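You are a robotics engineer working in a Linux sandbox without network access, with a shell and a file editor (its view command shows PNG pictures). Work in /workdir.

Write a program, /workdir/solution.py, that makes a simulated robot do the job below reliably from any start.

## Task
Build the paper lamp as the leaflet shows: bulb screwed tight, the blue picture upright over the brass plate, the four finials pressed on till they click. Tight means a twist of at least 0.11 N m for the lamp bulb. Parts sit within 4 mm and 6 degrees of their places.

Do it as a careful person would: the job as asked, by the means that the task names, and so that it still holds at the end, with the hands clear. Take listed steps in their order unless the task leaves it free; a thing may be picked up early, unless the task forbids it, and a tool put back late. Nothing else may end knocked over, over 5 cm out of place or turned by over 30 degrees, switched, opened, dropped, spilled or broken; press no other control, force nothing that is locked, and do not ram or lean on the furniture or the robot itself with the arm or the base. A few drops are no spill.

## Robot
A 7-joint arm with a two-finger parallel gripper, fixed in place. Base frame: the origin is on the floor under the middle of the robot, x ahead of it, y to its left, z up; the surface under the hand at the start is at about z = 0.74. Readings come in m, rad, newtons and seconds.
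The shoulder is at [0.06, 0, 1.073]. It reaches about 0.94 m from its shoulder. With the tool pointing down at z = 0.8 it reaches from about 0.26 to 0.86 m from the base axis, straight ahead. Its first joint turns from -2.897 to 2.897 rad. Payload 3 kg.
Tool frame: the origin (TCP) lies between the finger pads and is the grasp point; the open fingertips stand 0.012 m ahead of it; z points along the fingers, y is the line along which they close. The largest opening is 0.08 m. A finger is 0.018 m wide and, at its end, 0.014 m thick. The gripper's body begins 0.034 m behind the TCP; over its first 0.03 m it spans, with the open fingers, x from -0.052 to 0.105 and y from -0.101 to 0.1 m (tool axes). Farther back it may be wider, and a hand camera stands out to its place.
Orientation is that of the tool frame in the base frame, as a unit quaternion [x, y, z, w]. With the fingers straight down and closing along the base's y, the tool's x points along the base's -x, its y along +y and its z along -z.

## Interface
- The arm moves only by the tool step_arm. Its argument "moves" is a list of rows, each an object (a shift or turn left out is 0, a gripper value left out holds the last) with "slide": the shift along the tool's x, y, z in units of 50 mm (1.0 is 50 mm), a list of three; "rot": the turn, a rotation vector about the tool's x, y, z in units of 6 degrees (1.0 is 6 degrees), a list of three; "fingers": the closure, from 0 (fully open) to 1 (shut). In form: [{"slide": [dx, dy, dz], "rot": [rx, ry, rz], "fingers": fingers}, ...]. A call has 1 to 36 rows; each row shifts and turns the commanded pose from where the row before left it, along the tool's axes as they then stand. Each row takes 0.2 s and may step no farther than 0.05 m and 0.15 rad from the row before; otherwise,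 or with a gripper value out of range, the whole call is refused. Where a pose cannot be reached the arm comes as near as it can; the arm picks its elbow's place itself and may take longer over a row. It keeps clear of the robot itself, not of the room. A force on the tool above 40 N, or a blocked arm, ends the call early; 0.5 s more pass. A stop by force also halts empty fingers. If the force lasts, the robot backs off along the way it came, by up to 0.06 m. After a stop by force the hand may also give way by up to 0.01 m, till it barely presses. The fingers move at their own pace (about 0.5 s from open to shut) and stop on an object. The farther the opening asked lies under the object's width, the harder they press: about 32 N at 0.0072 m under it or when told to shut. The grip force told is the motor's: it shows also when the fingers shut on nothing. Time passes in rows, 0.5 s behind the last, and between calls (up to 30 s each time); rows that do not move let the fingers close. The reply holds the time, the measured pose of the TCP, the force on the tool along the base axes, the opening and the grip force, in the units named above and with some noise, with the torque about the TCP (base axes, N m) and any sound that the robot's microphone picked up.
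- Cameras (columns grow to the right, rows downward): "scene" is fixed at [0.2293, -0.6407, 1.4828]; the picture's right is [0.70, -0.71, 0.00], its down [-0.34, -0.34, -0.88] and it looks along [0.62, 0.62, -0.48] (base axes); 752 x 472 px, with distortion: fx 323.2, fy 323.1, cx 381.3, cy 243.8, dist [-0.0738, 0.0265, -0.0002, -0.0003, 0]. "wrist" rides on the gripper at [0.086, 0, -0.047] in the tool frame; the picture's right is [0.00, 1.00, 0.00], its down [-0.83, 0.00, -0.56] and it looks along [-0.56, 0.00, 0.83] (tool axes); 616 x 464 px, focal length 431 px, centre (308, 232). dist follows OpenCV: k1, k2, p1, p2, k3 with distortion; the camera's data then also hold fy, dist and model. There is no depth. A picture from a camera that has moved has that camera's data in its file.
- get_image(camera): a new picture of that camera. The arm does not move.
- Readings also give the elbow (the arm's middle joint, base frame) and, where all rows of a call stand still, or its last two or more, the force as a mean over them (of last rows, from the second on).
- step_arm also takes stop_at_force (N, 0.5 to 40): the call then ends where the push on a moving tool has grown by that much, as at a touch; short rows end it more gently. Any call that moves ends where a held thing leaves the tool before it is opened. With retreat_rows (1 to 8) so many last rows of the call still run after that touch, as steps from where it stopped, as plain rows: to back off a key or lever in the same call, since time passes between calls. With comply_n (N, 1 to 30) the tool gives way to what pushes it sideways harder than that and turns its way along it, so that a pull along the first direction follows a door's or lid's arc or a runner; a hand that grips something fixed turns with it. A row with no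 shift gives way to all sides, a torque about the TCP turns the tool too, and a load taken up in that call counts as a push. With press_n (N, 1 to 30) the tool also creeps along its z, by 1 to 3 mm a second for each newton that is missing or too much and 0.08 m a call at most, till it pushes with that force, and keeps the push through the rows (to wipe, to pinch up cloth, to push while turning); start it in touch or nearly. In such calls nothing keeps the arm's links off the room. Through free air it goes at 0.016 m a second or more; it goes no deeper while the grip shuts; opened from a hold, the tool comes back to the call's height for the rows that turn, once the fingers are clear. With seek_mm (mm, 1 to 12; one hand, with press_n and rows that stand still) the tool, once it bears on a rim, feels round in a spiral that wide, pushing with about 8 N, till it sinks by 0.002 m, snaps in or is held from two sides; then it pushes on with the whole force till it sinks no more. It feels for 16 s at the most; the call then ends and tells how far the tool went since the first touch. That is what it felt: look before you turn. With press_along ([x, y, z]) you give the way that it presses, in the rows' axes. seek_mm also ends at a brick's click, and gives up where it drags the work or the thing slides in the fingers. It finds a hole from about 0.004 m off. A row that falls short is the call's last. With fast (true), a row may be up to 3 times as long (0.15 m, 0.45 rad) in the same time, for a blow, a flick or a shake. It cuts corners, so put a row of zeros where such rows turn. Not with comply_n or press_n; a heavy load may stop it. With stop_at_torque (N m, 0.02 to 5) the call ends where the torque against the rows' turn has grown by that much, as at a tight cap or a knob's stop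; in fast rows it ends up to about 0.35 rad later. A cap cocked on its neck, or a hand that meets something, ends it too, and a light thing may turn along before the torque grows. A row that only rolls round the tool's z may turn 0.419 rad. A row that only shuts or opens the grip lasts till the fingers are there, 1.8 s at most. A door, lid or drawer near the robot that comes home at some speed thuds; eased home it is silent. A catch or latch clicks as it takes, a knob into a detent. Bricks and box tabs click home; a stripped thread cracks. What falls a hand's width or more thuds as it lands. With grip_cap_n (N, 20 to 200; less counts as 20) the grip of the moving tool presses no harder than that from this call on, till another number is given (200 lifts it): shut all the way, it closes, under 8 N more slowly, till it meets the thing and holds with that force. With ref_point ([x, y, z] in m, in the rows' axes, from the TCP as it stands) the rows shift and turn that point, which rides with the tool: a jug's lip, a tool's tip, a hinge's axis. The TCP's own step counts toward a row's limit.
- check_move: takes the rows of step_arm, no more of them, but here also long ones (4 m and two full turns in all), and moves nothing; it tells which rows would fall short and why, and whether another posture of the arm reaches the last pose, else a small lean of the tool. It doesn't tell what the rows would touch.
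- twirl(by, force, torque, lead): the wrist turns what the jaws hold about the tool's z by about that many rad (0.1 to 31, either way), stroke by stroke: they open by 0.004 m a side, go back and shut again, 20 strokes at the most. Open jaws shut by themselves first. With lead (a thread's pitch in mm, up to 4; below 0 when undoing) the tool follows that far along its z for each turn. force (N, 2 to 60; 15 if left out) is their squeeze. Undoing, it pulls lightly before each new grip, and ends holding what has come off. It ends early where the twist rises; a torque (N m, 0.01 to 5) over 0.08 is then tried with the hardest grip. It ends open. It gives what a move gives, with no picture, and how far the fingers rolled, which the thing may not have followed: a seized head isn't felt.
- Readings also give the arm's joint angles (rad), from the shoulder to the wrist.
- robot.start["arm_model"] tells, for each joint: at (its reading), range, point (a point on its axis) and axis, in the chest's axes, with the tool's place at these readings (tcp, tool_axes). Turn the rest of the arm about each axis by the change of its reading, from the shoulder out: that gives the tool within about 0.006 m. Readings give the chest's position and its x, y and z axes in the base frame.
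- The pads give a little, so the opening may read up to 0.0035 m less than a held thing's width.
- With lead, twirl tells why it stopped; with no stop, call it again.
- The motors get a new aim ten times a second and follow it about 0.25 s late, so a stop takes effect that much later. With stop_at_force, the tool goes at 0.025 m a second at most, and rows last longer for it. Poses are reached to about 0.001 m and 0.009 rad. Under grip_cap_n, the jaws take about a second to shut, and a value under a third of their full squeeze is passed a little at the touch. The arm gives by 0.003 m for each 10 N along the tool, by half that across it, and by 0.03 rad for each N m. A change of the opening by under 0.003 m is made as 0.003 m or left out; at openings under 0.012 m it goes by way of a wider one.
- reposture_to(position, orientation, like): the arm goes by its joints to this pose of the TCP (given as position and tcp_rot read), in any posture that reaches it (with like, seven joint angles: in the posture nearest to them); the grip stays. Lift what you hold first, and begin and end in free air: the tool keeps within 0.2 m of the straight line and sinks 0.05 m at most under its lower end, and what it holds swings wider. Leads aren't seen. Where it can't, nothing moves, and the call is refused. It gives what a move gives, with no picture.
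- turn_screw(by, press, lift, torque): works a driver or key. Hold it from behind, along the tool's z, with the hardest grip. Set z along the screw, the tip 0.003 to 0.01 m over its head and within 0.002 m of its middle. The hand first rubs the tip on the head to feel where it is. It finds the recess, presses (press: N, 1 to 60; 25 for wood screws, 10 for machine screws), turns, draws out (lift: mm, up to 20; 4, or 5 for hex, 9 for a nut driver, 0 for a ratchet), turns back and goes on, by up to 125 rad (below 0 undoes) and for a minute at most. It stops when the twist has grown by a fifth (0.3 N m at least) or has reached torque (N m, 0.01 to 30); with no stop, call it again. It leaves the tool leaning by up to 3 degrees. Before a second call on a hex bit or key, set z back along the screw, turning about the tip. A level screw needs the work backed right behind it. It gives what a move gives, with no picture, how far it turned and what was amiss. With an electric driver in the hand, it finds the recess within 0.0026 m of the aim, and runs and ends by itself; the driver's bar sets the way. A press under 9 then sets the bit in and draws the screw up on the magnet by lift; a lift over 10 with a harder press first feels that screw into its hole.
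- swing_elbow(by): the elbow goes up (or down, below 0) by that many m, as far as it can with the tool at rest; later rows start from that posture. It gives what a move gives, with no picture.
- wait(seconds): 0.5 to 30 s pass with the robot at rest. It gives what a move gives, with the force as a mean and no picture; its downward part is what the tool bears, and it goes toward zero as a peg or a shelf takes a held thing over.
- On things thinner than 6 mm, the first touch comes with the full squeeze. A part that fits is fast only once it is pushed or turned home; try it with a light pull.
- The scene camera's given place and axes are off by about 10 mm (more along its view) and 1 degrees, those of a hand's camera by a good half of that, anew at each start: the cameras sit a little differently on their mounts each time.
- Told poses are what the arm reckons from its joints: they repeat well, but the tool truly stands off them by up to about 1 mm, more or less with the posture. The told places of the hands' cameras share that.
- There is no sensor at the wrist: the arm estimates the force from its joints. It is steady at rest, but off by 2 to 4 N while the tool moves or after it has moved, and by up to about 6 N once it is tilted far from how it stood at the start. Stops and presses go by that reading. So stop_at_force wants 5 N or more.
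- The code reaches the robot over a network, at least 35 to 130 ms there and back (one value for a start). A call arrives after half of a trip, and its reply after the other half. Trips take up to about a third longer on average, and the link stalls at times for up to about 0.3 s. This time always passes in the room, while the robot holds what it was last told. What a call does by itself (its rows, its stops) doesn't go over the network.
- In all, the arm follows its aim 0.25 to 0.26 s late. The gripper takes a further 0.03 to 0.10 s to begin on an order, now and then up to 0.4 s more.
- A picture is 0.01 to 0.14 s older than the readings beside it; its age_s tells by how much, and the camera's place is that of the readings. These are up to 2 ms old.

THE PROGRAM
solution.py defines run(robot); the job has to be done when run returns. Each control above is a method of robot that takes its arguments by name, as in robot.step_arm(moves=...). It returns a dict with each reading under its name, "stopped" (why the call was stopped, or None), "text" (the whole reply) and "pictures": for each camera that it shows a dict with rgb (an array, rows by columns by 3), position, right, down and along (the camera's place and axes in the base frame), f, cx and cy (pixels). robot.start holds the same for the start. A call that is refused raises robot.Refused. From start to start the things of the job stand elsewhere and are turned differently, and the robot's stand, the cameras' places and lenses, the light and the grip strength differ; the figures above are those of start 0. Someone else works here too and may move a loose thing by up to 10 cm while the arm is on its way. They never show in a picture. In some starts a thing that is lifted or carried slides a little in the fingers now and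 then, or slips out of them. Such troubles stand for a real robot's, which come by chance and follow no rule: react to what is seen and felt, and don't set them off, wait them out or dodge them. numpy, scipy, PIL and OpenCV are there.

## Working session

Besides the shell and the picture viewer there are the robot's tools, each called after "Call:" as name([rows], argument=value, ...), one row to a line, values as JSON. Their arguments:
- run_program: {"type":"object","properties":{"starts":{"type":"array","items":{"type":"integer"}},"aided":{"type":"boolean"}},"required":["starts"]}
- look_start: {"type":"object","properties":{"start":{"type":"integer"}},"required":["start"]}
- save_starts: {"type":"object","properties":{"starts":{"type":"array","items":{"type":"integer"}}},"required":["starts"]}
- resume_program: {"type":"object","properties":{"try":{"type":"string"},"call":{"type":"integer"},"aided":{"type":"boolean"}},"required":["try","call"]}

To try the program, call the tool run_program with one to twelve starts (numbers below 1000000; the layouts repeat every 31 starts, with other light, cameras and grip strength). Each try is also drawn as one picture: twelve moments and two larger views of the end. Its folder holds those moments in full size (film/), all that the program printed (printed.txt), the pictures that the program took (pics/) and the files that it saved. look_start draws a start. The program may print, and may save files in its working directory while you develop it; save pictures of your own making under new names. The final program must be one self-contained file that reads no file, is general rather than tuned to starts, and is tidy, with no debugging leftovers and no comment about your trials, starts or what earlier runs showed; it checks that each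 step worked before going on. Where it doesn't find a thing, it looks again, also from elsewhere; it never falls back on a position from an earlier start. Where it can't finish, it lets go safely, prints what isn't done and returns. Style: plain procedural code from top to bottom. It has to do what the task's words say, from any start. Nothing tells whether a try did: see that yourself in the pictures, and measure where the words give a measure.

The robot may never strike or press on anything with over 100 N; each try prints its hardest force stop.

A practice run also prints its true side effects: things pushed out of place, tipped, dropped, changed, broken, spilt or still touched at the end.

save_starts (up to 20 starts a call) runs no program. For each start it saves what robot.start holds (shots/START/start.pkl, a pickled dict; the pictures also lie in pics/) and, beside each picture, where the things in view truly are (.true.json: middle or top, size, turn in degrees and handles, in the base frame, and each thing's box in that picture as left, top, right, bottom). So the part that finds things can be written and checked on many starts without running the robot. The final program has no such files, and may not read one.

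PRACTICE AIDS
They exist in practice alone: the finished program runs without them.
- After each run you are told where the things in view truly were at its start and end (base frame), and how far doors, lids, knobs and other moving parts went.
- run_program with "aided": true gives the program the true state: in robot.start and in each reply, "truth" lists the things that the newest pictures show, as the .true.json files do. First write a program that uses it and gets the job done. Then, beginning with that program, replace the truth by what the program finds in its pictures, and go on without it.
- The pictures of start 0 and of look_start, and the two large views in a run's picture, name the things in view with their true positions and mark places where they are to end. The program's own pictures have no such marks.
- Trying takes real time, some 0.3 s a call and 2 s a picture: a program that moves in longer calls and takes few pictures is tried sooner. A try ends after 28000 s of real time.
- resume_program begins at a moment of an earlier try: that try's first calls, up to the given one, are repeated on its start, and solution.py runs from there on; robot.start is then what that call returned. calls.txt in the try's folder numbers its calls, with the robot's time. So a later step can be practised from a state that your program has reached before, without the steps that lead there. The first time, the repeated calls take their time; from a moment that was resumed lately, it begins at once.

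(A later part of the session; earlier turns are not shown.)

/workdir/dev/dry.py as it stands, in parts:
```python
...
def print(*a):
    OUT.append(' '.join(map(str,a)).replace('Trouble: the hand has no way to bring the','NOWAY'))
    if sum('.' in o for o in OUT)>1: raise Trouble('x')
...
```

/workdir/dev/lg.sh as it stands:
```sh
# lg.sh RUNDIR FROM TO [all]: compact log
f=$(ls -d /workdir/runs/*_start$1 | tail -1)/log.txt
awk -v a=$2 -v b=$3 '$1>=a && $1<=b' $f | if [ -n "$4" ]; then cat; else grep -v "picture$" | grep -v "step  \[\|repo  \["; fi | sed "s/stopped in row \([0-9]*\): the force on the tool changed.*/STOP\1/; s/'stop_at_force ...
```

```bash
cd /workdir; cat > solution.py <<'E'
def run(robot):
    print(robot.start["text"][:1500])
E
bash dev/lg.sh 538 677 720 | head -20; ls runs/046_start538/pics/*.png | tail -25 | xargs -n1 basename | tr '\n' ' '
```

```text
 677.8 PRINT Trouble: the fingers did not get hold of the frame.
 701.6 follow base True [(0.7, 3403)] 
 701.6 follow frame False [(0.06, 149)] 
 701.6 follow finial:0 True [(0.97, 290)] 
 701.6 follow finial:1 True [(0.98, 146)] 
 701.6 follow finial:2 True [(0.97, 268)] 
 701.6 follow finial:3 True [(0.94, 147)] 
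 709.7 follow frame False [(0.03, 32)] e-t [-81.11 -40.07 -0.03] dyaw -178.3 tilt 0.0 true 0
 709.7 search frame True [(0.85, 2812), (0.75, 2582)] [570.65 586.92 739.99]
 709.7 TAKE frame at [570.65 586.92 739.99] lean 15 skew 0 w 40
 716.2 follow frame True [(0.81, 1036)] e-t [ 0.59 0.4 -0.04] dyaw -179.6 tilt 0.0 true 0
 717.3 #394 step {saf: 10} [570.7 586.1 788.1] F [-1. -2. 0.] g 40.1 
355_wrist.png 380_wrist.png 388_wrist.png 393_wrist.png 406_wrist.png 410_wrist.png 418_wrist.png 430_wrist.png 435_wrist.png 446_wrist.png 461_wrist.png 474_wrist.png 489_wrist.png 497_wrist.png 501_wrist.png 504_wrist.png 507_wrist.png 510_wrist.png 513_wrist.png 516_wrist.png 522_wrist.png 533_wrist.png 550_wrist.png 561_wrist.png 575_wrist.png 
```

Call:
resume_program(try="046_start538", call=449, aided=true)

```text
start 538: the program ran to its end; ended at 830 s after 0 calls; force stops 2, the hardest at 40 N; side effects: none; picture: runs/048_start538/film.png
truly, at the start (base frame, m): paper lamp base middle [0.661, -0.007, 0.767], turned -6.0 degrees; lamp post middle [0.65, 0.465, 0.847], turned 0.0 degrees; lamp post middle [0.65, 0.415, 0.847], turned -90.0 degrees; lamp post middle [0.65, 0.365, 0.847], turned 90.0 degrees; lamp post middle [0.65, 0.315, 0.847], turned 180.0 degrees; white lattice panel middle [0.663, -0.17, 0.825], turned -90.0 degrees; white lattice panel middle [0.613, -0.17, 0.825], turned -90.0 degrees; white lattice panel middle [0.567, -0.17, 0.825], turned -90.0 degrees; blue picture panel middle [0.513, -0.17, 0.825], turned -90.0 degrees; lamp top frame middle [0.488, 0.545, 0.769], turned -84.0 degrees; lamp bulb middle [0.687, 0.171, 0.755], turned 85.0 degrees; brass finial middle [0.586, 0.172, 0.749], turned -115.0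 degrees; brass finial middle [0.438, -0.14, 0.749], turned 115.0 degrees; brass finial middle [0.473, -0.025, 0.749], turned 68.0 degrees; brass finial middle [0.582, 0.273, 0.749], turned -45.0 degrees
truly, at the end (base frame, m): paper lamp base middle [0.656, 0.022, 0.767], turned 1.0 degrees; lamp post middle [0.594, 0.081, 0.858], turned -89.0 degrees; lamp post middle [0.597, -0.039, 0.857], turned 2.0 degrees; lamp post middle [0.717, -0.036, 0.857], turned 90.0 degrees; lamp post middle [0.715, 0.084, 0.857], turned -179.0 degrees; white lattice panel middle [0.717, 0.024, 0.853], turned 91.0 degrees; white lattice panel middle [0.655, 0.083, 0.853], turned -179.0 degrees; white lattice panel middle [0.596, 0.021, 0.853], turned -89.0 degrees; blue picture panel middle [0.658, -0.037, 0.853], turned 1.0 degrees; lamp top frame middle [0.656, 0.022, 0.963], turned -179.0 degrees; brass finial middle [0.717, -0.036, 0.962], turned -74.0 degrees; brass finial middle [0.473, -0.025, 0.749], turned 68.0 degrees; brass finial middle [0.715, 0.084, 0.962], turned 95.0 degrees; paper lamp leaflet middle [0.883, 0.159, 0.873], turned -89.0 degrees
clock: 829.6
position: [0.4749, -0.0252, 0.7582]
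tcp_rot: [0.18, 0.984, 0.0, 0.001]
contact_force: [0.2, -0.5, 1.0]
mean force: [0.16, -0.48, 1.03]
ft_torque: [0.07, 0.05, -0.05]
grip_width: 0.0334
grasp_force: 0.0
joint angles: [-0.065, 0.386, 0.002, 2.625, -0.007, 0.131, 0.305]
elbow: [0.2551, -0.0121, 1.335]
joints allow a turn about the tool's z of: [2.618, -4.887]
chest position: [-0.0001, -0.0001, 1.073]
chest axes: [[1.0, 0.0, 0.0], [0.0, 1.0, 0.0], [0.0, 0.0, 1.0]]
stops so far: 2, the hardest at 40 N
```

Call:
resume_program(try="046_start538", call=447, aided=true)

```text
start 538: the program ran to its end; ended at 827 s after 0 calls; force stops 1, the hardest at 40 N; side effects: none; picture: runs/049_start538/film.png
truly, at the start (base frame, m): paper lamp base middle [0.661, -0.007, 0.767], turned -6.0 degrees; lamp post middle [0.65, 0.465, 0.847], turned 0.0 degrees; lamp post middle [0.65, 0.415, 0.847], turned -90.0 degrees; lamp post middle [0.65, 0.365, 0.847], turned 90.0 degrees; lamp post middle [0.65, 0.315, 0.847], turned 180.0 degrees; white lattice panel middle [0.663, -0.17, 0.825], turned -90.0 degrees; white lattice panel middle [0.613, -0.17, 0.825], turned -90.0 degrees; white lattice panel middle [0.567, -0.17, 0.825], turned -90.0 degrees; blue picture panel middle [0.513, -0.17, 0.825], turned -90.0 degrees; lamp top frame middle [0.488, 0.545, 0.769], turned -84.0 degrees; lamp bulb middle [0.687, 0.171, 0.755], turned 85.0 degrees; brass finial middle [0.586, 0.172, 0.749], turned -115.0 degrees; brass finial middle [0.438, -0.14, 0.749], turned 115.0 degrees; brass finial middle [0.473, -0.025, 0.749], turned 68.0 degrees; brass finial middle [0.582, 0.273, 0.749], turned -45.0 degrees
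truly, at the end (base frame, m): paper lamp base middle [0.656, 0.022, 0.767], turned 1.0 degrees; lamp post middle [0.594, 0.081, 0.858], turned -89.0 degrees; lamp post middle [0.597, -0.039, 0.857], turned 2.0 degrees; lamp post middle [0.717, -0.036, 0.857], turned 90.0 degrees; lamp post middle [0.715, 0.084, 0.857], turned -179.0 degrees; white lattice panel middle [0.717, 0.024, 0.853], turned 91.0 degrees; white lattice panel middle [0.655, 0.083, 0.853], turned -179.0 degrees; white lattice panel middle [0.596, 0.021, 0.853], turned -89.0 degrees; blue picture panel middle [0.658, -0.037, 0.853], turned 1.0 degrees; lamp top frame middle [0.656, 0.022, 0.963], turned -179.0 degrees; brass finial middle [0.717, -0.036, 0.962], turned -74.0 degrees; brass finial middle [0.438, -0.14, 0.749], turned 115.0 degrees; brass finial middle [0.473, -0.025, 0.749], turned 68.0 degrees; brass finial middle [0.715, 0.084, 0.962], turned 95.0 degrees; paper lamp leaflet middle [0.883, 0.159, 0.873], turned -89.0 degrees
clock: 826.5
position: [0.4749, -0.0254, 0.7887]
tcp_rot: [0.18, 0.984, 0.0, 0.0]
contact_force: [-0.5, -1.4, -0.3]
ft_torque: [0.21, -0.07, -0.04]
grip_width: 0.0334
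grasp_force: 0.0
joint angles: [-0.068, 0.279, 0.005, 2.651, -0.005, 0.209, 0.305]
elbow: [0.2259, -0.0111, 1.354]
joints allow a turn about the tool's z of: [2.618, -4.712]
chest position: [-0.0001, -0.0001, 1.073]
chest axes: [[1.0, 0.0, 0.0], [0.0, 1.0, 0.0], [0.0, 0.0, 1.0]]
stops so far: 1, the hardest at 40 N
```

Call:
resume_program(try="046_start538", call=180, aided=true)

```text
start 538: the program ran to its end; ended at 394 s after 0 calls; force stops 1, the hardest at 40 N; side effects: none; picture: runs/050_start538/film.png
truly, at the start (base frame, m): paper lamp base middle [0.661, -0.007, 0.767], turned -6.0 degrees; lamp post middle [0.65, 0.465, 0.847], turned 0.0 degrees; lamp post middle [0.65, 0.415, 0.847], turned -90.0 degrees; lamp post middle [0.65, 0.365, 0.847], turned 90.0 degrees; lamp post middle [0.65, 0.315, 0.847], turned 180.0 degrees; white lattice panel middle [0.663, -0.17, 0.825], turned -90.0 degrees; white lattice panel middle [0.613, -0.17, 0.825], turned -90.0 degrees; white lattice panel middle [0.567, -0.17, 0.825], turned -90.0 degrees; blue picture panel middle [0.513, -0.17, 0.825], turned -90.0 degrees; lamp top frame middle [0.488, 0.545, 0.769], turned -84.0 degrees; lamp bulb middle [0.687, 0.171, 0.755], turned 85.0 degrees; brass finial middle [0.586, 0.172, 0.749], turned -115.0 degrees; brass finial middle [0.438, -0.14, 0.749], turned 115.0 degrees; brass finial middle [0.473, -0.025, 0.749], turned 68.0 degrees; brass finial middle [0.582, 0.273, 0.749], turned -45.0 degrees
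truly, at the end (base frame, m): paper lamp base middle [0.656, 0.022, 0.767], turned 1.0 degrees; lamp post middle [0.65, 0.465, 0.847], turned 0.0 degrees; lamp post middle [0.65, 0.415, 0.847], turned -90.0 degrees; lamp post middle [0.717, -0.037, 0.857], turned 91.0 degrees; lamp post middle [0.715, 0.084, 0.857], turned -179.0 degrees; white lattice panel middle [0.663, -0.17, 0.825], turned -90.0 degrees; white lattice panel middle [0.613, -0.17, 0.825], turned -90.0 degrees; white lattice panel middle [0.567, -0.17, 0.825], turned -90.0 degrees; blue picture panel middle [0.513, -0.17, 0.825], turned -90.0 degrees; lamp top frame middle [0.488, 0.545, 0.769], turned -84.0 degrees; lamp bulb middle [0.656, 0.022, 0.807], turned 107.0 degrees; brass finial middle [0.586, 0.172, 0.749], turned -115.0 degrees; brass finial middle [0.438, -0.14, 0.749], turned 115.0 degrees; brass finial middle [0.473, -0.025, 0.749], turned 68.0 degrees; brass finial middle [0.582, 0.273, 0.749], turned -45.0 degrees
clock: 393.5
position: [0.4421, 0.1896, 1.2107]
tcp_rot: [0.927, 0.19, 0.315, -0.065]
contact_force: [-2.9, -3.2, 2.2]
ft_torque: [0.24, -0.14, 0.0]
grip_width: 0.0363
grasp_force: 0.0
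joint angles: [0.466, -0.77, 0.002, 2.644, -0.063, 0.611, -3.039]
elbow: [-0.0841, -0.0721, 1.357]
chest position: [-0.0001, -0.0001, 1.073]
chest axes: [[1.0, 0.0, 0.0], [0.0, 1.0, -0.0001], [0.0, 0.0001, 1.0]]
stops so far: 1, the hardest at 40 N
```

View /workdir/runs/046_start538/pics/489_wrist.png

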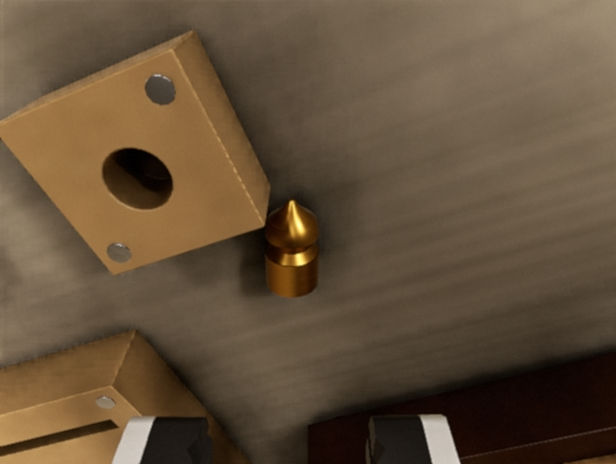

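Call:
resume_program(try="046_start538", call=157, aided=true)

```text
start 538: the program ran to its end; ended at 352 s after 0 calls; force stops 1, the hardest at 40 N; side effects: an post1 is still touched; picture: runs/051_start538/film.png
truly, at the start (base frame, m): paper lamp base middle [0.661, -0.007, 0.767], turned -6.0 degrees; lamp post middle [0.65, 0.465, 0.847], turned 0.0 degrees; lamp post middle [0.65, 0.415, 0.847], turned -90.0 degrees; lamp post middle [0.65, 0.365, 0.847], turned 90.0 degrees; lamp post middle [0.65, 0.315, 0.847], turned 180.0 degrees; white lattice panel middle [0.663, -0.17, 0.825], turned -90.0 degrees; white lattice panel middle [0.613, -0.17, 0.825], turned -90.0 degrees; white lattice panel middle [0.567, -0.17, 0.825], turned -90.0 degrees; blue picture panel middle [0.513, -0.17, 0.825], turned -90.0 degrees; lamp top frame middle [0.488, 0.545, 0.769], turned -84.0 degrees; lamp bulb middle [0.687, 0.171, 0.755], turned 85.0 degrees; brass finial middle [0.586, 0.172, 0.749], turned -115.0 degrees; brass finial middle [0.438, -0.14, 0.749], turned 115.0 degrees; brass finial middle [0.473, -0.025, 0.749], turned 68.0 degrees; brass finial middle [0.582, 0.273, 0.749], turned -45.0 degrees
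truly, at the end (base frame, m): paper lamp base middle [0.656, 0.022, 0.767], turned 1.0 degrees; lamp post middle [0.65, 0.465, 0.848], turned 0.0 degrees; lamp post middle [0.65, 0.415, 0.847], turned -90.0 degrees; lamp post middle [0.717, -0.037, 0.857], turned 91.0 degrees; lamp post middle [0.715, 0.084, 0.857], turned -179.0 degrees; white lattice panel middle [0.663, -0.17, 0.825], turned -90.0 degrees; white lattice panel middle [0.613, -0.17, 0.825], turned -90.0 degrees; lamp top frame middle [0.488, 0.545, 0.769], turned -84.0 degrees; lamp bulb middle [0.656, 0.022, 0.807], turned 107.0 degrees; paper lamp leaflet middle [0.883, 0.159, 0.873], turned -89.0 degrees
clock: 352.3
position: [0.6506, 0.4659, 0.9156]
tcp_rot: [0.707, -0.707, -0.001, -0.001]
contact_force: [1.4, -0.3, 1.5]
mean force: [1.42, -0.33, 1.45]
ft_torque: [0.09, 0.13, 0.03]
grip_width: 0.0198
grasp_force: 22.0
joint angles: [0.649, 0.813, 0.026, 1.248, -0.021, 1.079, -0.892]
elbow: [0.2871, 0.1749, 1.23]
joints allow a turn about the tool's z of: [3.142, -2.967]
chest position: [-0.0001, -0.0001, 1.073]
chest axes: [[1.0, 0.0, 0.0], [0.0, 1.0, 0.0], [0.0, 0.0, 1.0]]
stops so far: 1, the hardest at 40 N
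```

Call:
resume_program(try="046_start538", call=100, aided=true)

```text
start 538: the program ran to its end; ended at 189 s after 0 calls; force stops 1, the hardest at 40 N; side effects: none; picture: runs/052_start538/film.png
truly, at the start (base frame, m): paper lamp base middle [0.661, -0.007, 0.767], turned -6.0 degrees; lamp post middle [0.65, 0.465, 0.847], turned 0.0 degrees; lamp post middle [0.65, 0.415, 0.847], turned -90.0 degrees; lamp post middle [0.65, 0.365, 0.847], turned 90.0 degrees; lamp post middle [0.65, 0.315, 0.847], turned 180.0 degrees; white lattice panel middle [0.663, -0.17, 0.825], turned -90.0 degrees; white lattice panel middle [0.613, -0.17, 0.825], turned -90.0 degrees; white lattice panel middle [0.567, -0.17, 0.825], turned -90.0 degrees; blue picture panel middle [0.513, -0.17, 0.825], turned -90.0 degrees; lamp top frame middle [0.488, 0.545, 0.769], turned -84.0 degrees; lamp bulb middle [0.687, 0.171, 0.755], turned 85.0 degrees; brass finial middle [0.586, 0.172, 0.749], turned -115.0 degrees; brass finial middle [0.438, -0.14, 0.749], turned 115.0 degrees; brass finial middle [0.473, -0.025, 0.749], turned 68.0 degrees; brass finial middle [0.582, 0.273, 0.749], turned -45.0 degrees
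truly, at the end (base frame, m): paper lamp base middle [0.656, 0.022, 0.767], turned 2.0 degrees; lamp post middle [0.65, 0.465, 0.847], turned 0.0 degrees; lamp post middle [0.65, 0.415, 0.847], turned -90.0 degrees; lamp post middle [0.65, 0.365, 0.847], turned 90.0 degrees; lamp post middle [0.65, 0.315, 0.847], turned 180.0 degrees; white lattice panel middle [0.613, -0.17, 0.825], turned -90.0 degrees; white lattice panel middle [0.567, -0.17, 0.825], turned -90.0 degrees; blue picture panel middle [0.513, -0.17, 0.825], turned -90.0 degrees; lamp top frame middle [0.488, 0.545, 0.769], turned -84.0 degrees; lamp bulb middle [0.656, 0.022, 0.816], turned 107.0 degrees; brass finial middle [0.586, 0.172, 0.749], turned -115.0 degrees; brass finial middle [0.438, -0.14, 0.749], turned 115.0 degrees; brass finial middle [0.473, -0.025, 0.749], turned 68.0 degrees; brass finial middle [0.582, 0.273, 0.749], turned -45.0 degrees; paper lamp leaflet middle [0.883, 0.159, 0.873], turned -89.0 degrees
clock: 188.8
position: [0.6561, 0.0232, 0.8294]
tcp_rot: [1.0, 0.0, 0.0, 0.001]
contact_force: [-0.8, -1.7, 0.5]
ft_torque: [0.05, -0.15, 0.0]
grip_width: 0.0562
grasp_force: 0.0
joint angles: [0.01, 0.508, 0.028, 2.042, -0.028, 0.592, -3.084]
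elbow: [0.2859, 0.0049, 1.309]
joints allow a turn about the tool's z of: [5.76, -1.222]
chest position: [-0.0001, -0.0001, 1.073]
chest axes: [[1.0, 0.0, 0.0], [0.0, 1.0, 0.0], [0.0, 0.0, 1.0]]
stops so far: 1, the hardest at 40 N
```

Call:
resume_program(try="046_start538", call=57, aided=true)

```text
start 538: the program ran to its end; ended at 119 s after 0 calls; force stops 0; side effects: none; picture: runs/053_start538/film.png
truly, at the start (base frame, m): paper lamp base middle [0.661, -0.007, 0.767], turned -6.0 degrees; lamp post middle [0.65, 0.465, 0.847], turned 0.0 degrees; lamp post middle [0.65, 0.415, 0.847], turned -90.0 degrees; lamp post middle [0.65, 0.365, 0.847], turned 90.0 degrees; lamp post middle [0.65, 0.315, 0.847], turned 180.0 degrees; white lattice panel middle [0.663, -0.17, 0.825], turned -90.0 degrees; white lattice panel middle [0.613, -0.17, 0.825], turned -90.0 degrees; white lattice panel middle [0.567, -0.17, 0.825], turned -90.0 degrees; blue picture panel middle [0.513, -0.17, 0.825], turned -90.0 degrees; lamp top frame middle [0.488, 0.545, 0.769], turned -84.0 degrees; lamp bulb middle [0.687, 0.171, 0.755], turned 85.0 degrees; brass finial middle [0.586, 0.172, 0.749], turned -115.0 degrees; brass finial middle [0.438, -0.14, 0.749], turned 115.0 degrees; brass finial middle [0.473, -0.025, 0.749], turned 68.0 degrees; brass finial middle [0.582, 0.273, 0.749], turned -45.0 degrees
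truly, at the end (base frame, m): paper lamp base middle [0.661, -0.007, 0.767], turned -6.0 degrees; lamp post middle [0.65, 0.465, 0.847], turned 0.0 degrees; lamp post middle [0.65, 0.415, 0.847], turned -90.0 degrees; lamp post middle [0.65, 0.365, 0.847], turned 90.0 degrees; lamp post middle [0.65, 0.315, 0.847], turned 180.0 degrees; white lattice panel middle [0.567, -0.17, 0.825], turned -90.0 degrees; blue picture panel middle [0.513, -0.17, 0.825], turned -90.0 degrees; lamp top frame middle [0.488, 0.545, 0.769], turned -84.0 degrees; lamp bulb middle [0.687, 0.171, 0.755], turned 85.0 degrees; brass finial middle [0.586, 0.172, 0.749], turned -115.0 degrees; brass finial middle [0.438, -0.14, 0.749], turned 115.0 degrees; brass finial middle [0.473, -0.025, 0.749], turned 68.0 degrees; brass finial middle [0.582, 0.273, 0.749], turned -45.0 degrees; paper lamp leaflet middle [0.883, 0.159, 0.873], turned -89.0 degrees
clock: 119.1
position: [0.6606, -0.0063, 0.7883]
tcp_rot: [0.541, 0.841, 0.0, -0.001]
contact_force: [-1.5, -0.5, 0.0]
ft_torque: [0.03, -0.07, -0.03]
grip_width: 0.053
grasp_force: 0.0
joint angles: [0.007, 0.607, -0.017, 2.005, 0.021, 0.531, 1.119]
elbow: [0.3079, -0.0001, 1.285]
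joints allow a turn about the tool's z of: [1.571, -5.411]
chest position: [-0.0001, -0.0001, 1.073]
chest axes: [[1.0, 0.0, 0.0], [0.0, 1.0, 0.0], [0.0, 0.0, 1.0]]
```

Call:
resume_program(try="046_start538", call=58, aided=true)

```text
start 538: the program ran to its end; ended at 120 s after 0 calls; force stops 1, the hardest at 40 N; side effects: an base is still touched; picture: runs/054_start538/film.png
truly, at the start (base frame, m): paper lamp base middle [0.661, -0.007, 0.767], turned -6.0 degrees; lamp post middle [0.65, 0.465, 0.847], turned 0.0 degrees; lamp post middle [0.65, 0.415, 0.847], turned -90.0 degrees; lamp post middle [0.65, 0.365, 0.847], turned 90.0 degrees; lamp post middle [0.65, 0.315, 0.847], turned 180.0 degrees; white lattice panel middle [0.663, -0.17, 0.825], turned -90.0 degrees; white lattice panel middle [0.613, -0.17, 0.825], turned -90.0 degrees; white lattice panel middle [0.567, -0.17, 0.825], turned -90.0 degrees; blue picture panel middle [0.513, -0.17, 0.825], turned -90.0 degrees; lamp top frame middle [0.488, 0.545, 0.769], turned -84.0 degrees; lamp bulb middle [0.687, 0.171, 0.755], turned 85.0 degrees; brass finial middle [0.586, 0.172, 0.749], turned -115.0 degrees; brass finial middle [0.438, -0.14, 0.749], turned 115.0 degrees; brass finial middle [0.473, -0.025, 0.749], turned 68.0 degrees; brass finial middle [0.582, 0.273, 0.749], turned -45.0 degrees
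truly, at the end (base frame, m): paper lamp base middle [0.66, -0.007, 0.767], turned -6.0 degrees; lamp post middle [0.65, 0.465, 0.847], turned 0.0 degrees; lamp post middle [0.65, 0.415, 0.847], turned -90.0 degrees; lamp post middle [0.65, 0.365, 0.847], turned 90.0 degrees; lamp post middle [0.65, 0.315, 0.847], turned 180.0 degrees; white lattice panel middle [0.567, -0.17, 0.825], turned -90.0 degrees; blue picture panel middle [0.513, -0.17, 0.825], turned -90.0 degrees; lamp top frame middle [0.488, 0.545, 0.769], turned -84.0 degrees; lamp bulb middle [0.687, 0.171, 0.755], turned 85.0 degrees; brass finial middle [0.586, 0.172, 0.749], turned -115.0 degrees; brass finial middle [0.438, -0.14, 0.749], turned 115.0 degrees; brass finial middle [0.473, -0.025, 0.749], turned 68.0 degrees; brass finial middle [0.582, 0.273, 0.749], turned -45.0 degrees; paper lamp leaflet middle [0.883, 0.159, 0.873], turned -89.0 degrees
clock: 120.1
position: [0.6601, -0.0065, 0.7886]
tcp_rot: [0.546, 0.838, 0.0, -0.001]
contact_force: [-1.7, -1.4, 0.1]
mean force: [-2.06, -0.67, 1.21]
ft_torque: [0.12, -0.12, -0.01]
grip_width: 0.0308
grasp_force: 22.0
joint angles: [0.009, 0.606, -0.019, 2.009, 0.024, 0.531, 1.127]
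elbow: [0.3081, 0.0009, 1.286]
joints allow a turn about the tool's z of: [1.571, -5.411]
chest position: [-0.0001, -0.0001, 1.073]
chest axes: [[1.0, 0.0, 0.0], [0.0, 1.0, 0.0], [0.0, 0.0, 1.0]]
stops so far: 1, the hardest at 40 N
stopped in row 1: the force on the tool passed its limit at 40 N (the readings are from after the stop); the commanded pose is now the measured one
```

```bash
cd /workdir; cp keep/final_046.py solution.py; cat src/*.py | cmp - solution.py && md5sum solution.py
```

```text
1b98b0334316d0e637c6ed8d20e38209  solution.py
```

Call:
run_program(starts=[539,540,541,542,543,544,545,546,547,548], aided=false)

```text
start 539: the program ran to its end; ended at 884 s after 481 calls; force stops 0; side effects: none; picture: runs/055_start539/film.png
truly, at the start (base frame, m): paper lamp base middle [0.568, 0.064, 0.767], turned 24.0 degrees; lamp post middle [0.65, 0.415, 0.847], turned 0.0 degrees; lamp post middle [0.65, 0.365, 0.847], turned -90.0 degrees; lamp post middle [0.65, 0.315, 0.847], turned 90.0 degrees; lamp post middle [0.65, 0.265, 0.847], turned 180.0 degrees; white lattice panel middle [0.663, -0.22, 0.825], turned -90.0 degrees; white lattice panel middle [0.613, -0.22, 0.825], turned -90.0 degrees; white lattice panel middle [0.567, -0.22, 0.825], turned -90.0 degrees; blue picture panel middle [0.513, -0.22, 0.825], turned -90.0 degrees; lamp top frame middle [0.538, 0.384, 0.769], turned -94.0 degrees; lamp bulb middle [0.672, -0.079, 0.755], turned 121.0 degrees; brass finial middle [0.427, 0.102, 0.749], turned 68.0 degrees; brass finial middle [0.608, -0.089, 0.749], turned -10.0 degrees; brass finial middle [0.423, 0.039, 0.749], turned -122.0 degrees; brass finial middle [0.418, -0.222, 0.749], turned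 -130.0 degrees
truly, at the end (base frame, m): paper lamp base middle [0.568, 0.065, 0.767], turned 24.0 degrees; lamp post middle [0.488, 0.094, 0.857], turned -66.0 degrees; lamp post middle [0.597, 0.144, 0.858], turned -156.0 degrees; lamp post middle [0.537, -0.015, 0.858], turned 25.0 degrees; lamp post middle [0.647, 0.035, 0.857], turned 114.0 degrees; white lattice panel middle [0.621, 0.09, 0.853], turned 115.0 degrees; white lattice panel middle [0.542, 0.119, 0.853], turned -155.0 degrees; white lattice panel middle [0.513, 0.04, 0.853], turned -66.0 degrees; blue picture panel middle [0.592, 0.01, 0.853], turned 25.0 degrees; lamp top frame middle [0.567, 0.065, 0.963], turned -155.0 degrees; lamp bulb middle [0.568, 0.065, 0.807], turned 92.0 degrees; brass finial middle [0.647, 0.035, 0.962], turned -34.0 degrees; brass finial middle [0.537, -0.015, 0.962], turned -115.0 degrees; brass finial middle [0.488, 0.094, 0.962], turned 133.0 degrees; brass finial middle [0.597, 0.145, 0.962], turned 77.0 degrees
The lamp is built.

start 540: the program ran to its end; ended at 961 s after 509 calls; force stops 0; side effects: none; picture: runs/055_start540/film.png
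truly, at the start (base frame, m): paper lamp base middle [0.728, 0.012, 0.767], turned 81.0 degrees; lamp post middle [0.75, 0.365, 0.847], turned 0.0 degrees; lamp post middle [0.75, 0.315, 0.847], turned -90.0 degrees; lamp post middle [0.75, 0.265, 0.847], turned 90.0 degrees; lamp post middle [0.75, 0.215, 0.847], turned 180.0 degrees; white lattice panel middle [0.763, -0.27, 0.825], turned -90.0 degrees; white lattice panel middle [0.713, -0.27, 0.825], turned -90.0 degrees; white lattice panel middle [0.667, -0.27, 0.825], turned -90.0 degrees; blue picture panel middle [0.613, -0.27, 0.825], turned -90.0 degrees; lamp top frame middle [0.596, 0.26, 0.769], turned -152.0 degrees; lamp bulb middle [0.568, -0.335, 0.755], turned -2.0 degrees; brass finial middle [0.783, 0.161, 0.749], turned -81.0 degrees; brass finial middle [0.526, 0.067, 0.749], turned -121.0 degrees; brass finial middle [0.58, -0.154, 0.749], turned 74.0 degrees; brass finial middle [0.491, 0.125, 0.749], turned -162.0 degrees
truly, at the end (base frame, m): paper lamp base middle [0.728, 0.011, 0.767], turned 81.0 degrees; lamp post middle [0.659, -0.038, 0.857], turned -9.0 degrees; lamp post middle [0.678, 0.08, 0.857], turned -99.0 degrees; lamp post middle [0.777, -0.058, 0.857], turned 81.0 degrees; lamp post middle [0.797, 0.06, 0.857], turned 170.0 degrees; white lattice panel middle [0.738, 0.07, 0.853], turned 171.0 degrees; white lattice panel middle [0.669, 0.021, 0.853], turned -100.0 degrees; white lattice panel middle [0.719, -0.048, 0.853], turned -10.0 degrees; blue picture panel middle [0.787, 0.001, 0.853], turned 81.0 degrees; lamp top frame middle [0.728, 0.012, 0.963], turned -99.0 degrees; lamp bulb middle [0.728, 0.011, 0.807], turned 106.0 degrees; brass finial middle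 [0.797, 0.06, 0.962], turned -26.0 degrees; brass finial middle [0.659, -0.038, 0.962], turned -125.0 degrees; brass finial middle [0.678, 0.08, 0.962], turned -83.0 degrees; brass finial middle [0.777, -0.058, 0.962], turned -98.0 degrees
Trouble: the fingers did not get hold of the finial.
The lamp is built.

start 541: the program ran to its end; ended at 977 s after 523 calls; force stops 0; side effects: none; picture: runs/055_start541/film.png
truly, at the start (base frame, m): paper lamp base middle [0.658, 0.252, 0.767], turned -98.0 degrees; lamp post middle [0.7, 0.565, 0.847], turned 0.0 degrees; lamp post middle [0.7, 0.515, 0.847], turned -90.0 degrees; lamp post middle [0.7, 0.465, 0.847], turned 90.0 degrees; lamp post middle [0.7, 0.415, 0.847], turned 180.0 degrees; white lattice panel middle [0.713, -0.07, 0.825], turned -90.0 degrees; white lattice panel middle [0.663, -0.07, 0.825], turned -90.0 degrees; white lattice panel middle [0.617, -0.07, 0.825], turned -90.0 degrees; blue picture panel middle [0.563, -0.07, 0.825], turned -90.0 degrees; lamp top frame middle [0.511, 0.582, 0.769], turned -170.0 degrees; lamp bulb middle [0.456, 0.234, 0.755], turned 156.0 degrees; brass finial middle [0.582, 0.393, 0.749], turned 136.0 degrees; brass finial middle [0.653, 0.597, 0.749], turned 19.0 degrees; brass finial middle [0.646, 0.408, 0.749], turned 101.0 degrees; brass finial middle [0.706, 0.123, 0.749], turned -112.0 degrees
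truly, at the end (base frame, m): paper lamp base middle [0.657, 0.253, 0.767], turned -99.0 degrees; lamp post middle [0.589, 0.202, 0.857], turned -8.0 degrees; lamp post middle [0.607, 0.321, 0.857], turned -98.0 degrees; lamp post middle [0.707, 0.184, 0.857], turned 81.0 degrees; lamp post middle [0.725, 0.303, 0.857], turned 172.0 degrees; white lattice panel middle [0.717, 0.244, 0.853], turned 82.0 degrees; white lattice panel middle [0.666, 0.313, 0.853], turned 171.0 degrees; white lattice panel middle [0.649, 0.194, 0.853], turned -9.0 degrees; blue picture panel middle [0.598, 0.262, 0.853], turned -99.0 degrees; lamp top frame middle [0.658, 0.253, 0.963], turned 81.0 degrees; lamp bulb middle [0.657, 0.253, 0.807], turned 129.0 degrees; brass finial middle [0.589, 0.202, 0.962], turned -148.0 degrees; brass finial middle [0.707, 0.184, 0.962], turned -47.0 degrees; brass finial middle [0.607, 0.321, 0.962], turned 95.0 degrees; brass finial middle [0.725, 0.303, 0.962], turned -10.0 degrees
The lamp is built.

start 542: the program ran to its end; ended at 814 s after 427 calls; force stops 0; side effects: none; picture: runs/055_start542/film.png
truly, at the start (base frame, m): paper lamp base middle [0.65, 0.153, 0.767], turned 4.0 degrees; lamp post middle [0.7, 0.515, 0.847], turned 0.0 degrees; lamp post middle [0.7, 0.465, 0.847], turned -90.0 degrees; lamp post middle [0.7, 0.415, 0.847], turned 90.0 degrees; lamp post middle [0.7, 0.365, 0.847], turned 180.0 degrees; white lattice panel middle [0.713, -0.12, 0.825], turned -90.0 degrees; white lattice panel middle [0.663, -0.12, 0.825], turned -90.0 degrees; white lattice panel middle [0.617, -0.12, 0.825], turned -90.0 degrees; blue picture panel middle [0.563, -0.12, 0.825], turned -90.0 degrees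; lamp top frame middle [0.565, 0.459, 0.769], turned -77.0 degrees; lamp bulb middle [0.777, -0.027, 0.755], turned -107.0 degrees; brass finial middle [0.576, -0.029, 0.749], turned -157.0 degrees; brass finial middle [0.774, 0.333, 0.749], turned 172.0 degrees; brass finial middle [0.505, 0.163, 0.749], turned -30.0 degrees; brass finial middle [0.498, 0.095, 0.749], turned -119.0 degrees
truly, at the end (base frame, m): paper lamp base middle [0.65, 0.153, 0.767], turned 4.0 degrees; lamp post middle [0.595, 0.089, 0.857], turned 4.0 degrees; lamp post middle [0.587, 0.208, 0.857], turned -86.0 degrees; lamp post middle [0.714, 0.097, 0.858], turned 94.0 degrees; lamp post middle [0.706, 0.217, 0.857], turned -176.0 degrees; white lattice panel middle [0.711, 0.157, 0.853], turned 94.0 degrees; white lattice panel middle [0.647, 0.212, 0.853], turned -176.0 degrees; white lattice panel middle [0.591, 0.148, 0.853], turned -86.0 degrees; blue picture panel middle [0.655, 0.092, 0.853], turned 4.0 degrees; lamp top frame middle [0.65, 0.153, 0.963], turned -176.0 degrees; brass finial middle [0.587, 0.208, 0.962], turned 84.0 degrees; brass finial middle [0.706, 0.217, 0.962], turned 125.0 degrees; brass finial middle [0.595, 0.089, 0.962], turned -106.0 degrees; brass finial middle [0.714, 0.097, 0.962], turned -84.0 degrees
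The lamp is built.

start 543: the program ran to its end; ended at 898 s after 476 calls; force stops 0; side effects: none; picture: runs/055_start543/film.png
truly, at the start (base frame, m): paper lamp base middle [0.559, 0.125, 0.767], turned -2.0 degrees; lamp post middle [0.7, 0.465, 0.847], turned 0.0 degrees; lamp post middle [0.7, 0.415, 0.847], turned -90.0 degrees; lamp post middle [0.7, 0.365, 0.847], turned 90.0 degrees; lamp post middle [0.7, 0.315, 0.847], turned 180.0 degrees; white lattice panel middle [0.713, -0.17, 0.825], turned -90.0 degrees; white lattice panel middle [0.663, -0.17, 0.825], turned -90.0 degrees; white lattice panel middle [0.617, -0.17, 0.825], turned -90.0 degrees; blue picture panel middle [0.563, -0.17, 0.825], turned -90.0 degrees; lamp top frame middle [0.55, 0.42, 0.769], turned -152.0 degrees; lamp bulb middle [0.424, 0.015, 0.755], turned 46.0 degrees; brass finial middle [0.698, 0.235, 0.749], turned -164.0 degrees; brass finial middle [0.67, -0.037, 0.749], turned -99.0 degrees; brass finial middle [0.438, 0.164, 0.749], turned -54.0 degrees; brass finial middle [0.687, 0.163, 0.749], turned 150.0 degrees
truly, at the end (base frame, m): paper lamp base middle [0.559, 0.124, 0.767], turned -3.0 degrees; lamp post middle [0.496, 0.067, 0.857], turned -2.0 degrees; lamp post middle [0.502, 0.186, 0.858], turned -92.0 degrees; lamp post middle [0.617, 0.061, 0.858], turned 85.0 degrees; lamp post middle [0.622, 0.181, 0.857], turned 178.0 degrees; white lattice panel middle [0.619, 0.121, 0.853], turned 88.0 degrees; white lattice panel middle [0.561, 0.183, 0.853], turned 178.0 degrees; white lattice panel middle [0.499, 0.126, 0.853], turned -92.0 degrees; blue picture panel middle [0.557, 0.064, 0.853], turned -2.0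 degrees; lamp top frame middle [0.558, 0.124, 0.963], turned 178.0 degrees; brass finial middle [0.502, 0.186, 0.962], turned 76.0 degrees; brass finial middle [0.616, 0.062, 0.962], turned -106.0 degrees; brass finial middle [0.622, 0.181, 0.962], turned 53.0 degrees; brass finial middle [0.496, 0.067, 0.962], turned -70.0 degrees
The lamp is built.

start 544: the program ran to its end; ended at 1098 s after 571 calls; force stops 0; side effects: none; picture: runs/055_start544/film.png
truly, at the start (base frame, m): paper lamp base middle [0.77, 0.195, 0.767], turned 102.0 degrees; lamp post middle [0.75, 0.515, 0.847], turned 0.0 degrees; lamp post middle [0.75, 0.465, 0.847], turned -90.0 degrees; lamp post middle [0.75, 0.415, 0.847], turned 90.0 degrees; lamp post middle [0.75, 0.365, 0.847], turned 180.0 degrees; white lattice panel middle [0.763, -0.12, 0.825], turned -90.0 degrees; white lattice panel middle [0.713, -0.12, 0.825], turned -90.0 degrees; white lattice panel middle [0.667, -0.12, 0.825], turned -90.0 degrees; blue picture panel middle [0.613, -0.12, 0.825], turned -90.0 degrees; lamp top frame middle [0.613, 0.454, 0.769], turned 62.0 degrees; lamp bulb middle [0.891, -0.158, 0.755], turned -16.0 degrees; brass finial middle [0.478, 0.401, 0.749], turned -48.0 degrees; brass finial middle [0.759, 0.02, 0.749], turned 152.0 degrees; brass finial middle [0.731, -0.029, 0.749], turned 47.0 degrees; brass finial middle [0.644, 0.046, 0.749], turned -4.0 degrees
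truly, at the end (base frame, m): paper lamp base middle [0.707, 0.186, 0.767], turned 100.0 degrees; lamp post middle [0.659, 0.116, 0.857], turned 9.0 degrees; lamp post middle [0.638, 0.234, 0.858], turned -80.0 degrees; lamp post middle [0.777, 0.137, 0.858], turned 100.0 degrees; lamp post middle [0.755, 0.256, 0.857], turned -170.0 degrees; white lattice panel middle [0.696, 0.245, 0.853], turned -170.0 degrees; white lattice panel middle [0.719, 0.126, 0.853], turned 10.0 degrees; white lattice panel middle [0.648, 0.174, 0.853], turned -80.0 degrees; blue picture panel middle [0.766, 0.196, 0.853], turned 100.0 degrees; lamp top frame middle [0.707, 0.185, 0.963], turned 100.0 degrees; lamp bulb middle [0.707, 0.186, 0.807], turned 106.0 degrees; brass finial middle [0.755, 0.256, 0.962], turned -31.0 degrees; brass finial middle [0.777, 0.137, 0.962], turned -96.0 degrees; brass finial middle [0.638, 0.234, 0.962], turned 154.0 degrees; brass finial middle [0.659, 0.116, 0.962], turned -26.0 degrees
Trouble: the bulb has moved.
The lamp is built.

start 545: the program ran to its end; ended at 922 s after 493 calls; force stops 1, the hardest at 40 N; side effects: none; picture: runs/055_start545/film.png
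truly, at the start (base frame, m): paper lamp base middle [0.532, 0.285, 0.767], turned 166.0 degrees; lamp post middle [0.7, 0.515, 0.847], turned 0.0 degrees; lamp post middle [0.7, 0.465, 0.847], turned -90.0 degrees; lamp post middle [0.7, 0.415, 0.847], turned 90.0 degrees; lamp post middle [0.7, 0.365, 0.847], turned 180.0 degrees; white lattice panel middle [0.713, -0.12, 0.825], turned -90.0 degrees; white lattice panel middle [0.663, -0.12, 0.825], turned -90.0 degrees; white lattice panel middle [0.617, -0.12, 0.825], turned -90.0 degrees; blue picture panel middle [0.563, -0.12, 0.825], turned -90.0 degrees; lamp top frame middle [0.498, 0.554, 0.769], turned 143.0 degrees; lamp bulb middle [0.62, 0.141, 0.755], turned 157.0 degrees; brass finial middle [0.505, -0.058, 0.749], turned 168.0 degrees; brass finial middle [0.65, 0.449, 0.749], turned 157.0 degrees; brass finial middle [0.533, 0.106, 0.749], turned 45.0 degrees; brass finial middle [0.702, 0.303, 0.749], turned -10.0 degrees
truly, at the end (base frame, m): paper lamp base middle [0.504, 0.261, 0.767], turned 173.0 degrees; lamp post middle [0.437, 0.208, 0.857], turned -7.0 degrees; lamp post middle [0.452, 0.328, 0.858], turned -97.0 degrees; lamp post middle [0.556, 0.194, 0.858], turned 82.0 degrees; lamp post middle [0.572, 0.312, 0.857], turned 172.0 degrees; white lattice panel middle [0.564, 0.252, 0.853], turned 83.0 degrees; white lattice panel middle [0.497, 0.2, 0.853], turned -7.0 degrees; white lattice panel middle [0.444, 0.269, 0.853], turned -97.0 degrees; blue picture panel middle [0.512, 0.32, 0.853], turned 172.0 degrees; lamp top frame middle [0.505, 0.261, 0.963], turned 173.0 degrees; lamp bulb middle [0.504, 0.261, 0.807], turned 86.0 degrees; brass finial middle [0.453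, 0.328, 0.962], turned 126.0 degrees; brass finial middle [0.437, 0.208, 0.962], turned -93.0 degrees; brass finial middle [0.572, 0.312, 0.962], turned 133.0 degrees; brass finial middle [0.556, 0.194, 0.962], turned -42.0 degrees
Trouble: the fingers did not get hold of the finial.
The lamp is built.

start 546: the program ran to its end; ended at 864 s after 465 calls; force stops 0; side effects: none; picture: runs/055_start546/film.png
truly, at the start (base frame, m): paper lamp base middle [0.755, 0.107, 0.767], turned -90.0 degrees; lamp post middle [0.7, 0.465, 0.847], turned 0.0 degrees; lamp post middle [0.7, 0.415, 0.847], turned -90.0 degrees; lamp post middle [0.7, 0.365, 0.847], turned 90.0 degrees; lamp post middle [0.7, 0.315, 0.847], turned 180.0 degrees; white lattice panel middle [0.713, -0.17, 0.825], turned -90.0 degrees; white lattice panel middle [0.663, -0.17, 0.825], turned -90.0 degrees; white lattice panel middle [0.617, -0.17, 0.825], turned -90.0 degrees; blue picture panel middle [0.563, -0.17, 0.825], turned -90.0 degrees; lamp top frame middle [0.539, 0.514, 0.769], turned 95.0 degrees; lamp bulb middle [0.584, 0.05, 0.755], turned -103.0 degrees; brass finial middle [0.549, 0.273, 0.749], turned 122.0 degrees; brass finial middle [0.564, -0.037, 0.749], turned 166.0 degrees; brass finial middle [0.432, 0.166, 0.749], turned 144.0 degrees; brass finial middle [0.604, 0.142, 0.749], turned -140.0 degrees
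truly, at the end (base frame, m): paper lamp base middle [0.717, 0.105, 0.767], turned -91.0 degrees; lamp post middle [0.655, 0.047, 0.857], turned -1.0 degrees; lamp post middle [0.658, 0.167, 0.858], turned -91.0 degrees; lamp post middle [0.775, 0.044, 0.858], turned 89.0 degrees; lamp post middle [0.778, 0.164, 0.857], turned 179.0 degrees; white lattice panel middle [0.776, 0.105, 0.853], turned 89.0 degrees; white lattice panel middle [0.717, 0.165, 0.853], turned 179.0 degrees; white lattice panel middle [0.715, 0.046, 0.853], turned -1.0 degrees; blue picture panel middle [0.656, 0.107, 0.853], turned -91.0 degrees; lamp top frame middle [0.717, 0.105, 0.963], turned 89.0 degrees; brass finial middle [0.775, 0.044, 0.962], turned -91.0 degrees; brass finial middle [0.655, 0.047, 0.962], turned -112.0 degrees; brass finial middle [0.658, 0.167, 0.962], turned 109.0 degrees; brass finial middle [0.778, 0.164, 0.962], turned -78.0 degrees
The lamp is built.

start 547: the program ran to its end; ended at 911 s after 487 calls; force stops 0; side effects: none; picture: runs/055_start547/film.png
truly, at the start (base frame, m): paper lamp base middle [0.714, 0.198, 0.767], turned -92.0 degrees; lamp post middle [0.75, 0.465, 0.847], turned 0.0 degrees; lamp post middle [0.75, 0.415, 0.847], turned -90.0 degrees; lamp post middle [0.75, 0.365, 0.847], turned 90.0 degrees; lamp post middle [0.75, 0.315, 0.847], turned 180.0 degrees; white lattice panel middle [0.763, -0.17, 0.825], turned -90.0 degrees; white lattice panel middle [0.713, -0.17, 0.825], turned -90.0 degrees; white lattice panel middle [0.667, -0.17, 0.825], turned -90.0 degrees; blue picture panel middle [0.613, -0.17, 0.825], turned -90.0 degrees; lamp top frame middle [0.629, 0.498, 0.769], turned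 174.0 degrees; lamp bulb middle [0.485, -0.019, 0.755], turned -24.0 degrees; brass finial middle [0.537, 0.224, 0.749], turned 173.0 degrees; brass finial middle [0.595, 0.219, 0.749], turned -51.0 degrees; brass finial middle [0.663, -0.004, 0.749], turned -79.0 degrees; brass finial middle [0.509, 0.288, 0.749], turned -76.0 degrees
truly, at the end (base frame, m): paper lamp base middle [0.704, 0.171, 0.767], turned -85.0 degrees; lamp post middle [0.65, 0.106, 0.857], turned 5.0 degrees; lamp post middle [0.639, 0.226, 0.857], turned -85.0 degrees; lamp post middle [0.77, 0.117, 0.857], turned 95.0 degrees; lamp post middle [0.758, 0.236, 0.857], turned -174.0 degrees; white lattice panel middle [0.764, 0.177, 0.853], turned 95.0 degrees; white lattice panel middle [0.699, 0.231, 0.853], turned -175.0 degrees; white lattice panel middle [0.71, 0.112, 0.853], turned 5.0 degrees; blue picture panel middle [0.644, 0.166, 0.853], turned -85.0 degrees; lamp top frame middle [0.704, 0.171, 0.963], turned 95.0 degrees; brass finial middle [0.77, 0.117, 0.962], turned -77.0 degrees; brass finial middle [0.639, 0.226, 0.962], turned 42.0 degrees; brass finial middle [0.758, 0.236, 0.962], turned -34.0 degrees; brass finial middle [0.65, 0.106, 0.962], turned -105.0 degrees
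The lamp is built.

start 548: the program ran to its end; ended at 1957 s after 1349 calls; force stops 0; side effects: none; picture: runs/055_start548/film.png
truly, at the start (base frame, m): paper lamp base middle [0.83, -0.027, 0.767], turned -102.0 degrees; lamp post middle [0.8, 0.415, 0.847], turned 0.0 degrees; lamp post middle [0.8, 0.365, 0.847], turned -90.0 degrees; lamp post middle [0.8, 0.315, 0.847], turned 90.0 degrees; lamp post middle [0.8, 0.265, 0.847], turned 180.0 degrees; white lattice panel middle [0.813, -0.22, 0.825], turned -90.0 degrees; white lattice panel middle [0.763, -0.22, 0.825], turned -90.0 degrees; white lattice panel middle [0.717, -0.22, 0.825], turned -90.0 degrees; blue picture panel middle [0.663, -0.22, 0.825], turned -90.0 degrees; lamp top frame middle [0.629, 0.412, 0.769], turned 158.0 degrees; lamp bulb middle [0.926, -0.18, 0.755], turned -22.0 degrees; brass finial middle [0.851, 0.12, 0.749], turned 57.0 degrees; brass finial middle [0.761, 0.157, 0.749], turned -9.0 degrees; brass finial middle [0.567, 0.241, 0.749], turned -114.0 degrees; brass finial middle [0.598, -0.187, 0.749], turned -174.0 degrees
truly, at the end (base frame, m): paper lamp base middle [0.721, -0.028, 0.767], turned -102.0 degrees; lamp post middle [0.65, -0.074, 0.857], turned -13.0 degrees; lamp post middle [0.675, 0.044, 0.858], turned -102.0 degrees; lamp post middle [0.768, -0.1, 0.858], turned 77.0 degrees; lamp post middle [0.793, 0.017, 0.857], turned 168.0 degrees; white lattice panel middle [0.709, -0.086, 0.853], turned -12.0 degrees; white lattice panel middle [0.734, 0.031, 0.853], turned 167.0 degrees; white lattice panel middle [0.78, -0.042, 0.853], turned 78.0 degrees; blue picture panel middle [0.662, -0.016, 0.853], turned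 -101.0 degrees; lamp top frame middle [0.722, -0.028, 0.963], turned 78.0 degrees; lamp bulb middle [0.721, -0.028, 0.807], turned 6.0 degrees; brass finial middle [0.634, 0.272, 0.749], turned -134.0 degrees; brass finial middle [0.761, 0.157, 0.749], turned -9.0 degrees; brass finial middle [0.567, 0.241, 0.749], turned -114.0 degrees; brass finial middle [0.762, 0.065, 0.749], turned -54.0 degrees; paper lamp leaflet middle [1.042, 0.1, 0.873], turned -89.0 degrees
Trouble: the bulb is not where it should be.
Trouble: the bulb is not where it should be.
Trouble: the finial does not go into its seat.
Trouble: the finial does not go onto its peg.
Trouble: the finial does not go onto its peg.
Trouble: the finial does not go onto its peg.
Trouble: the finial does not go onto its peg.
Trouble: the finial does not go onto its peg.
Not done: the finial 0 is not in place; the finial 1 is not in place; the finial 2 is not in place; the finial 3 is not in place.
```

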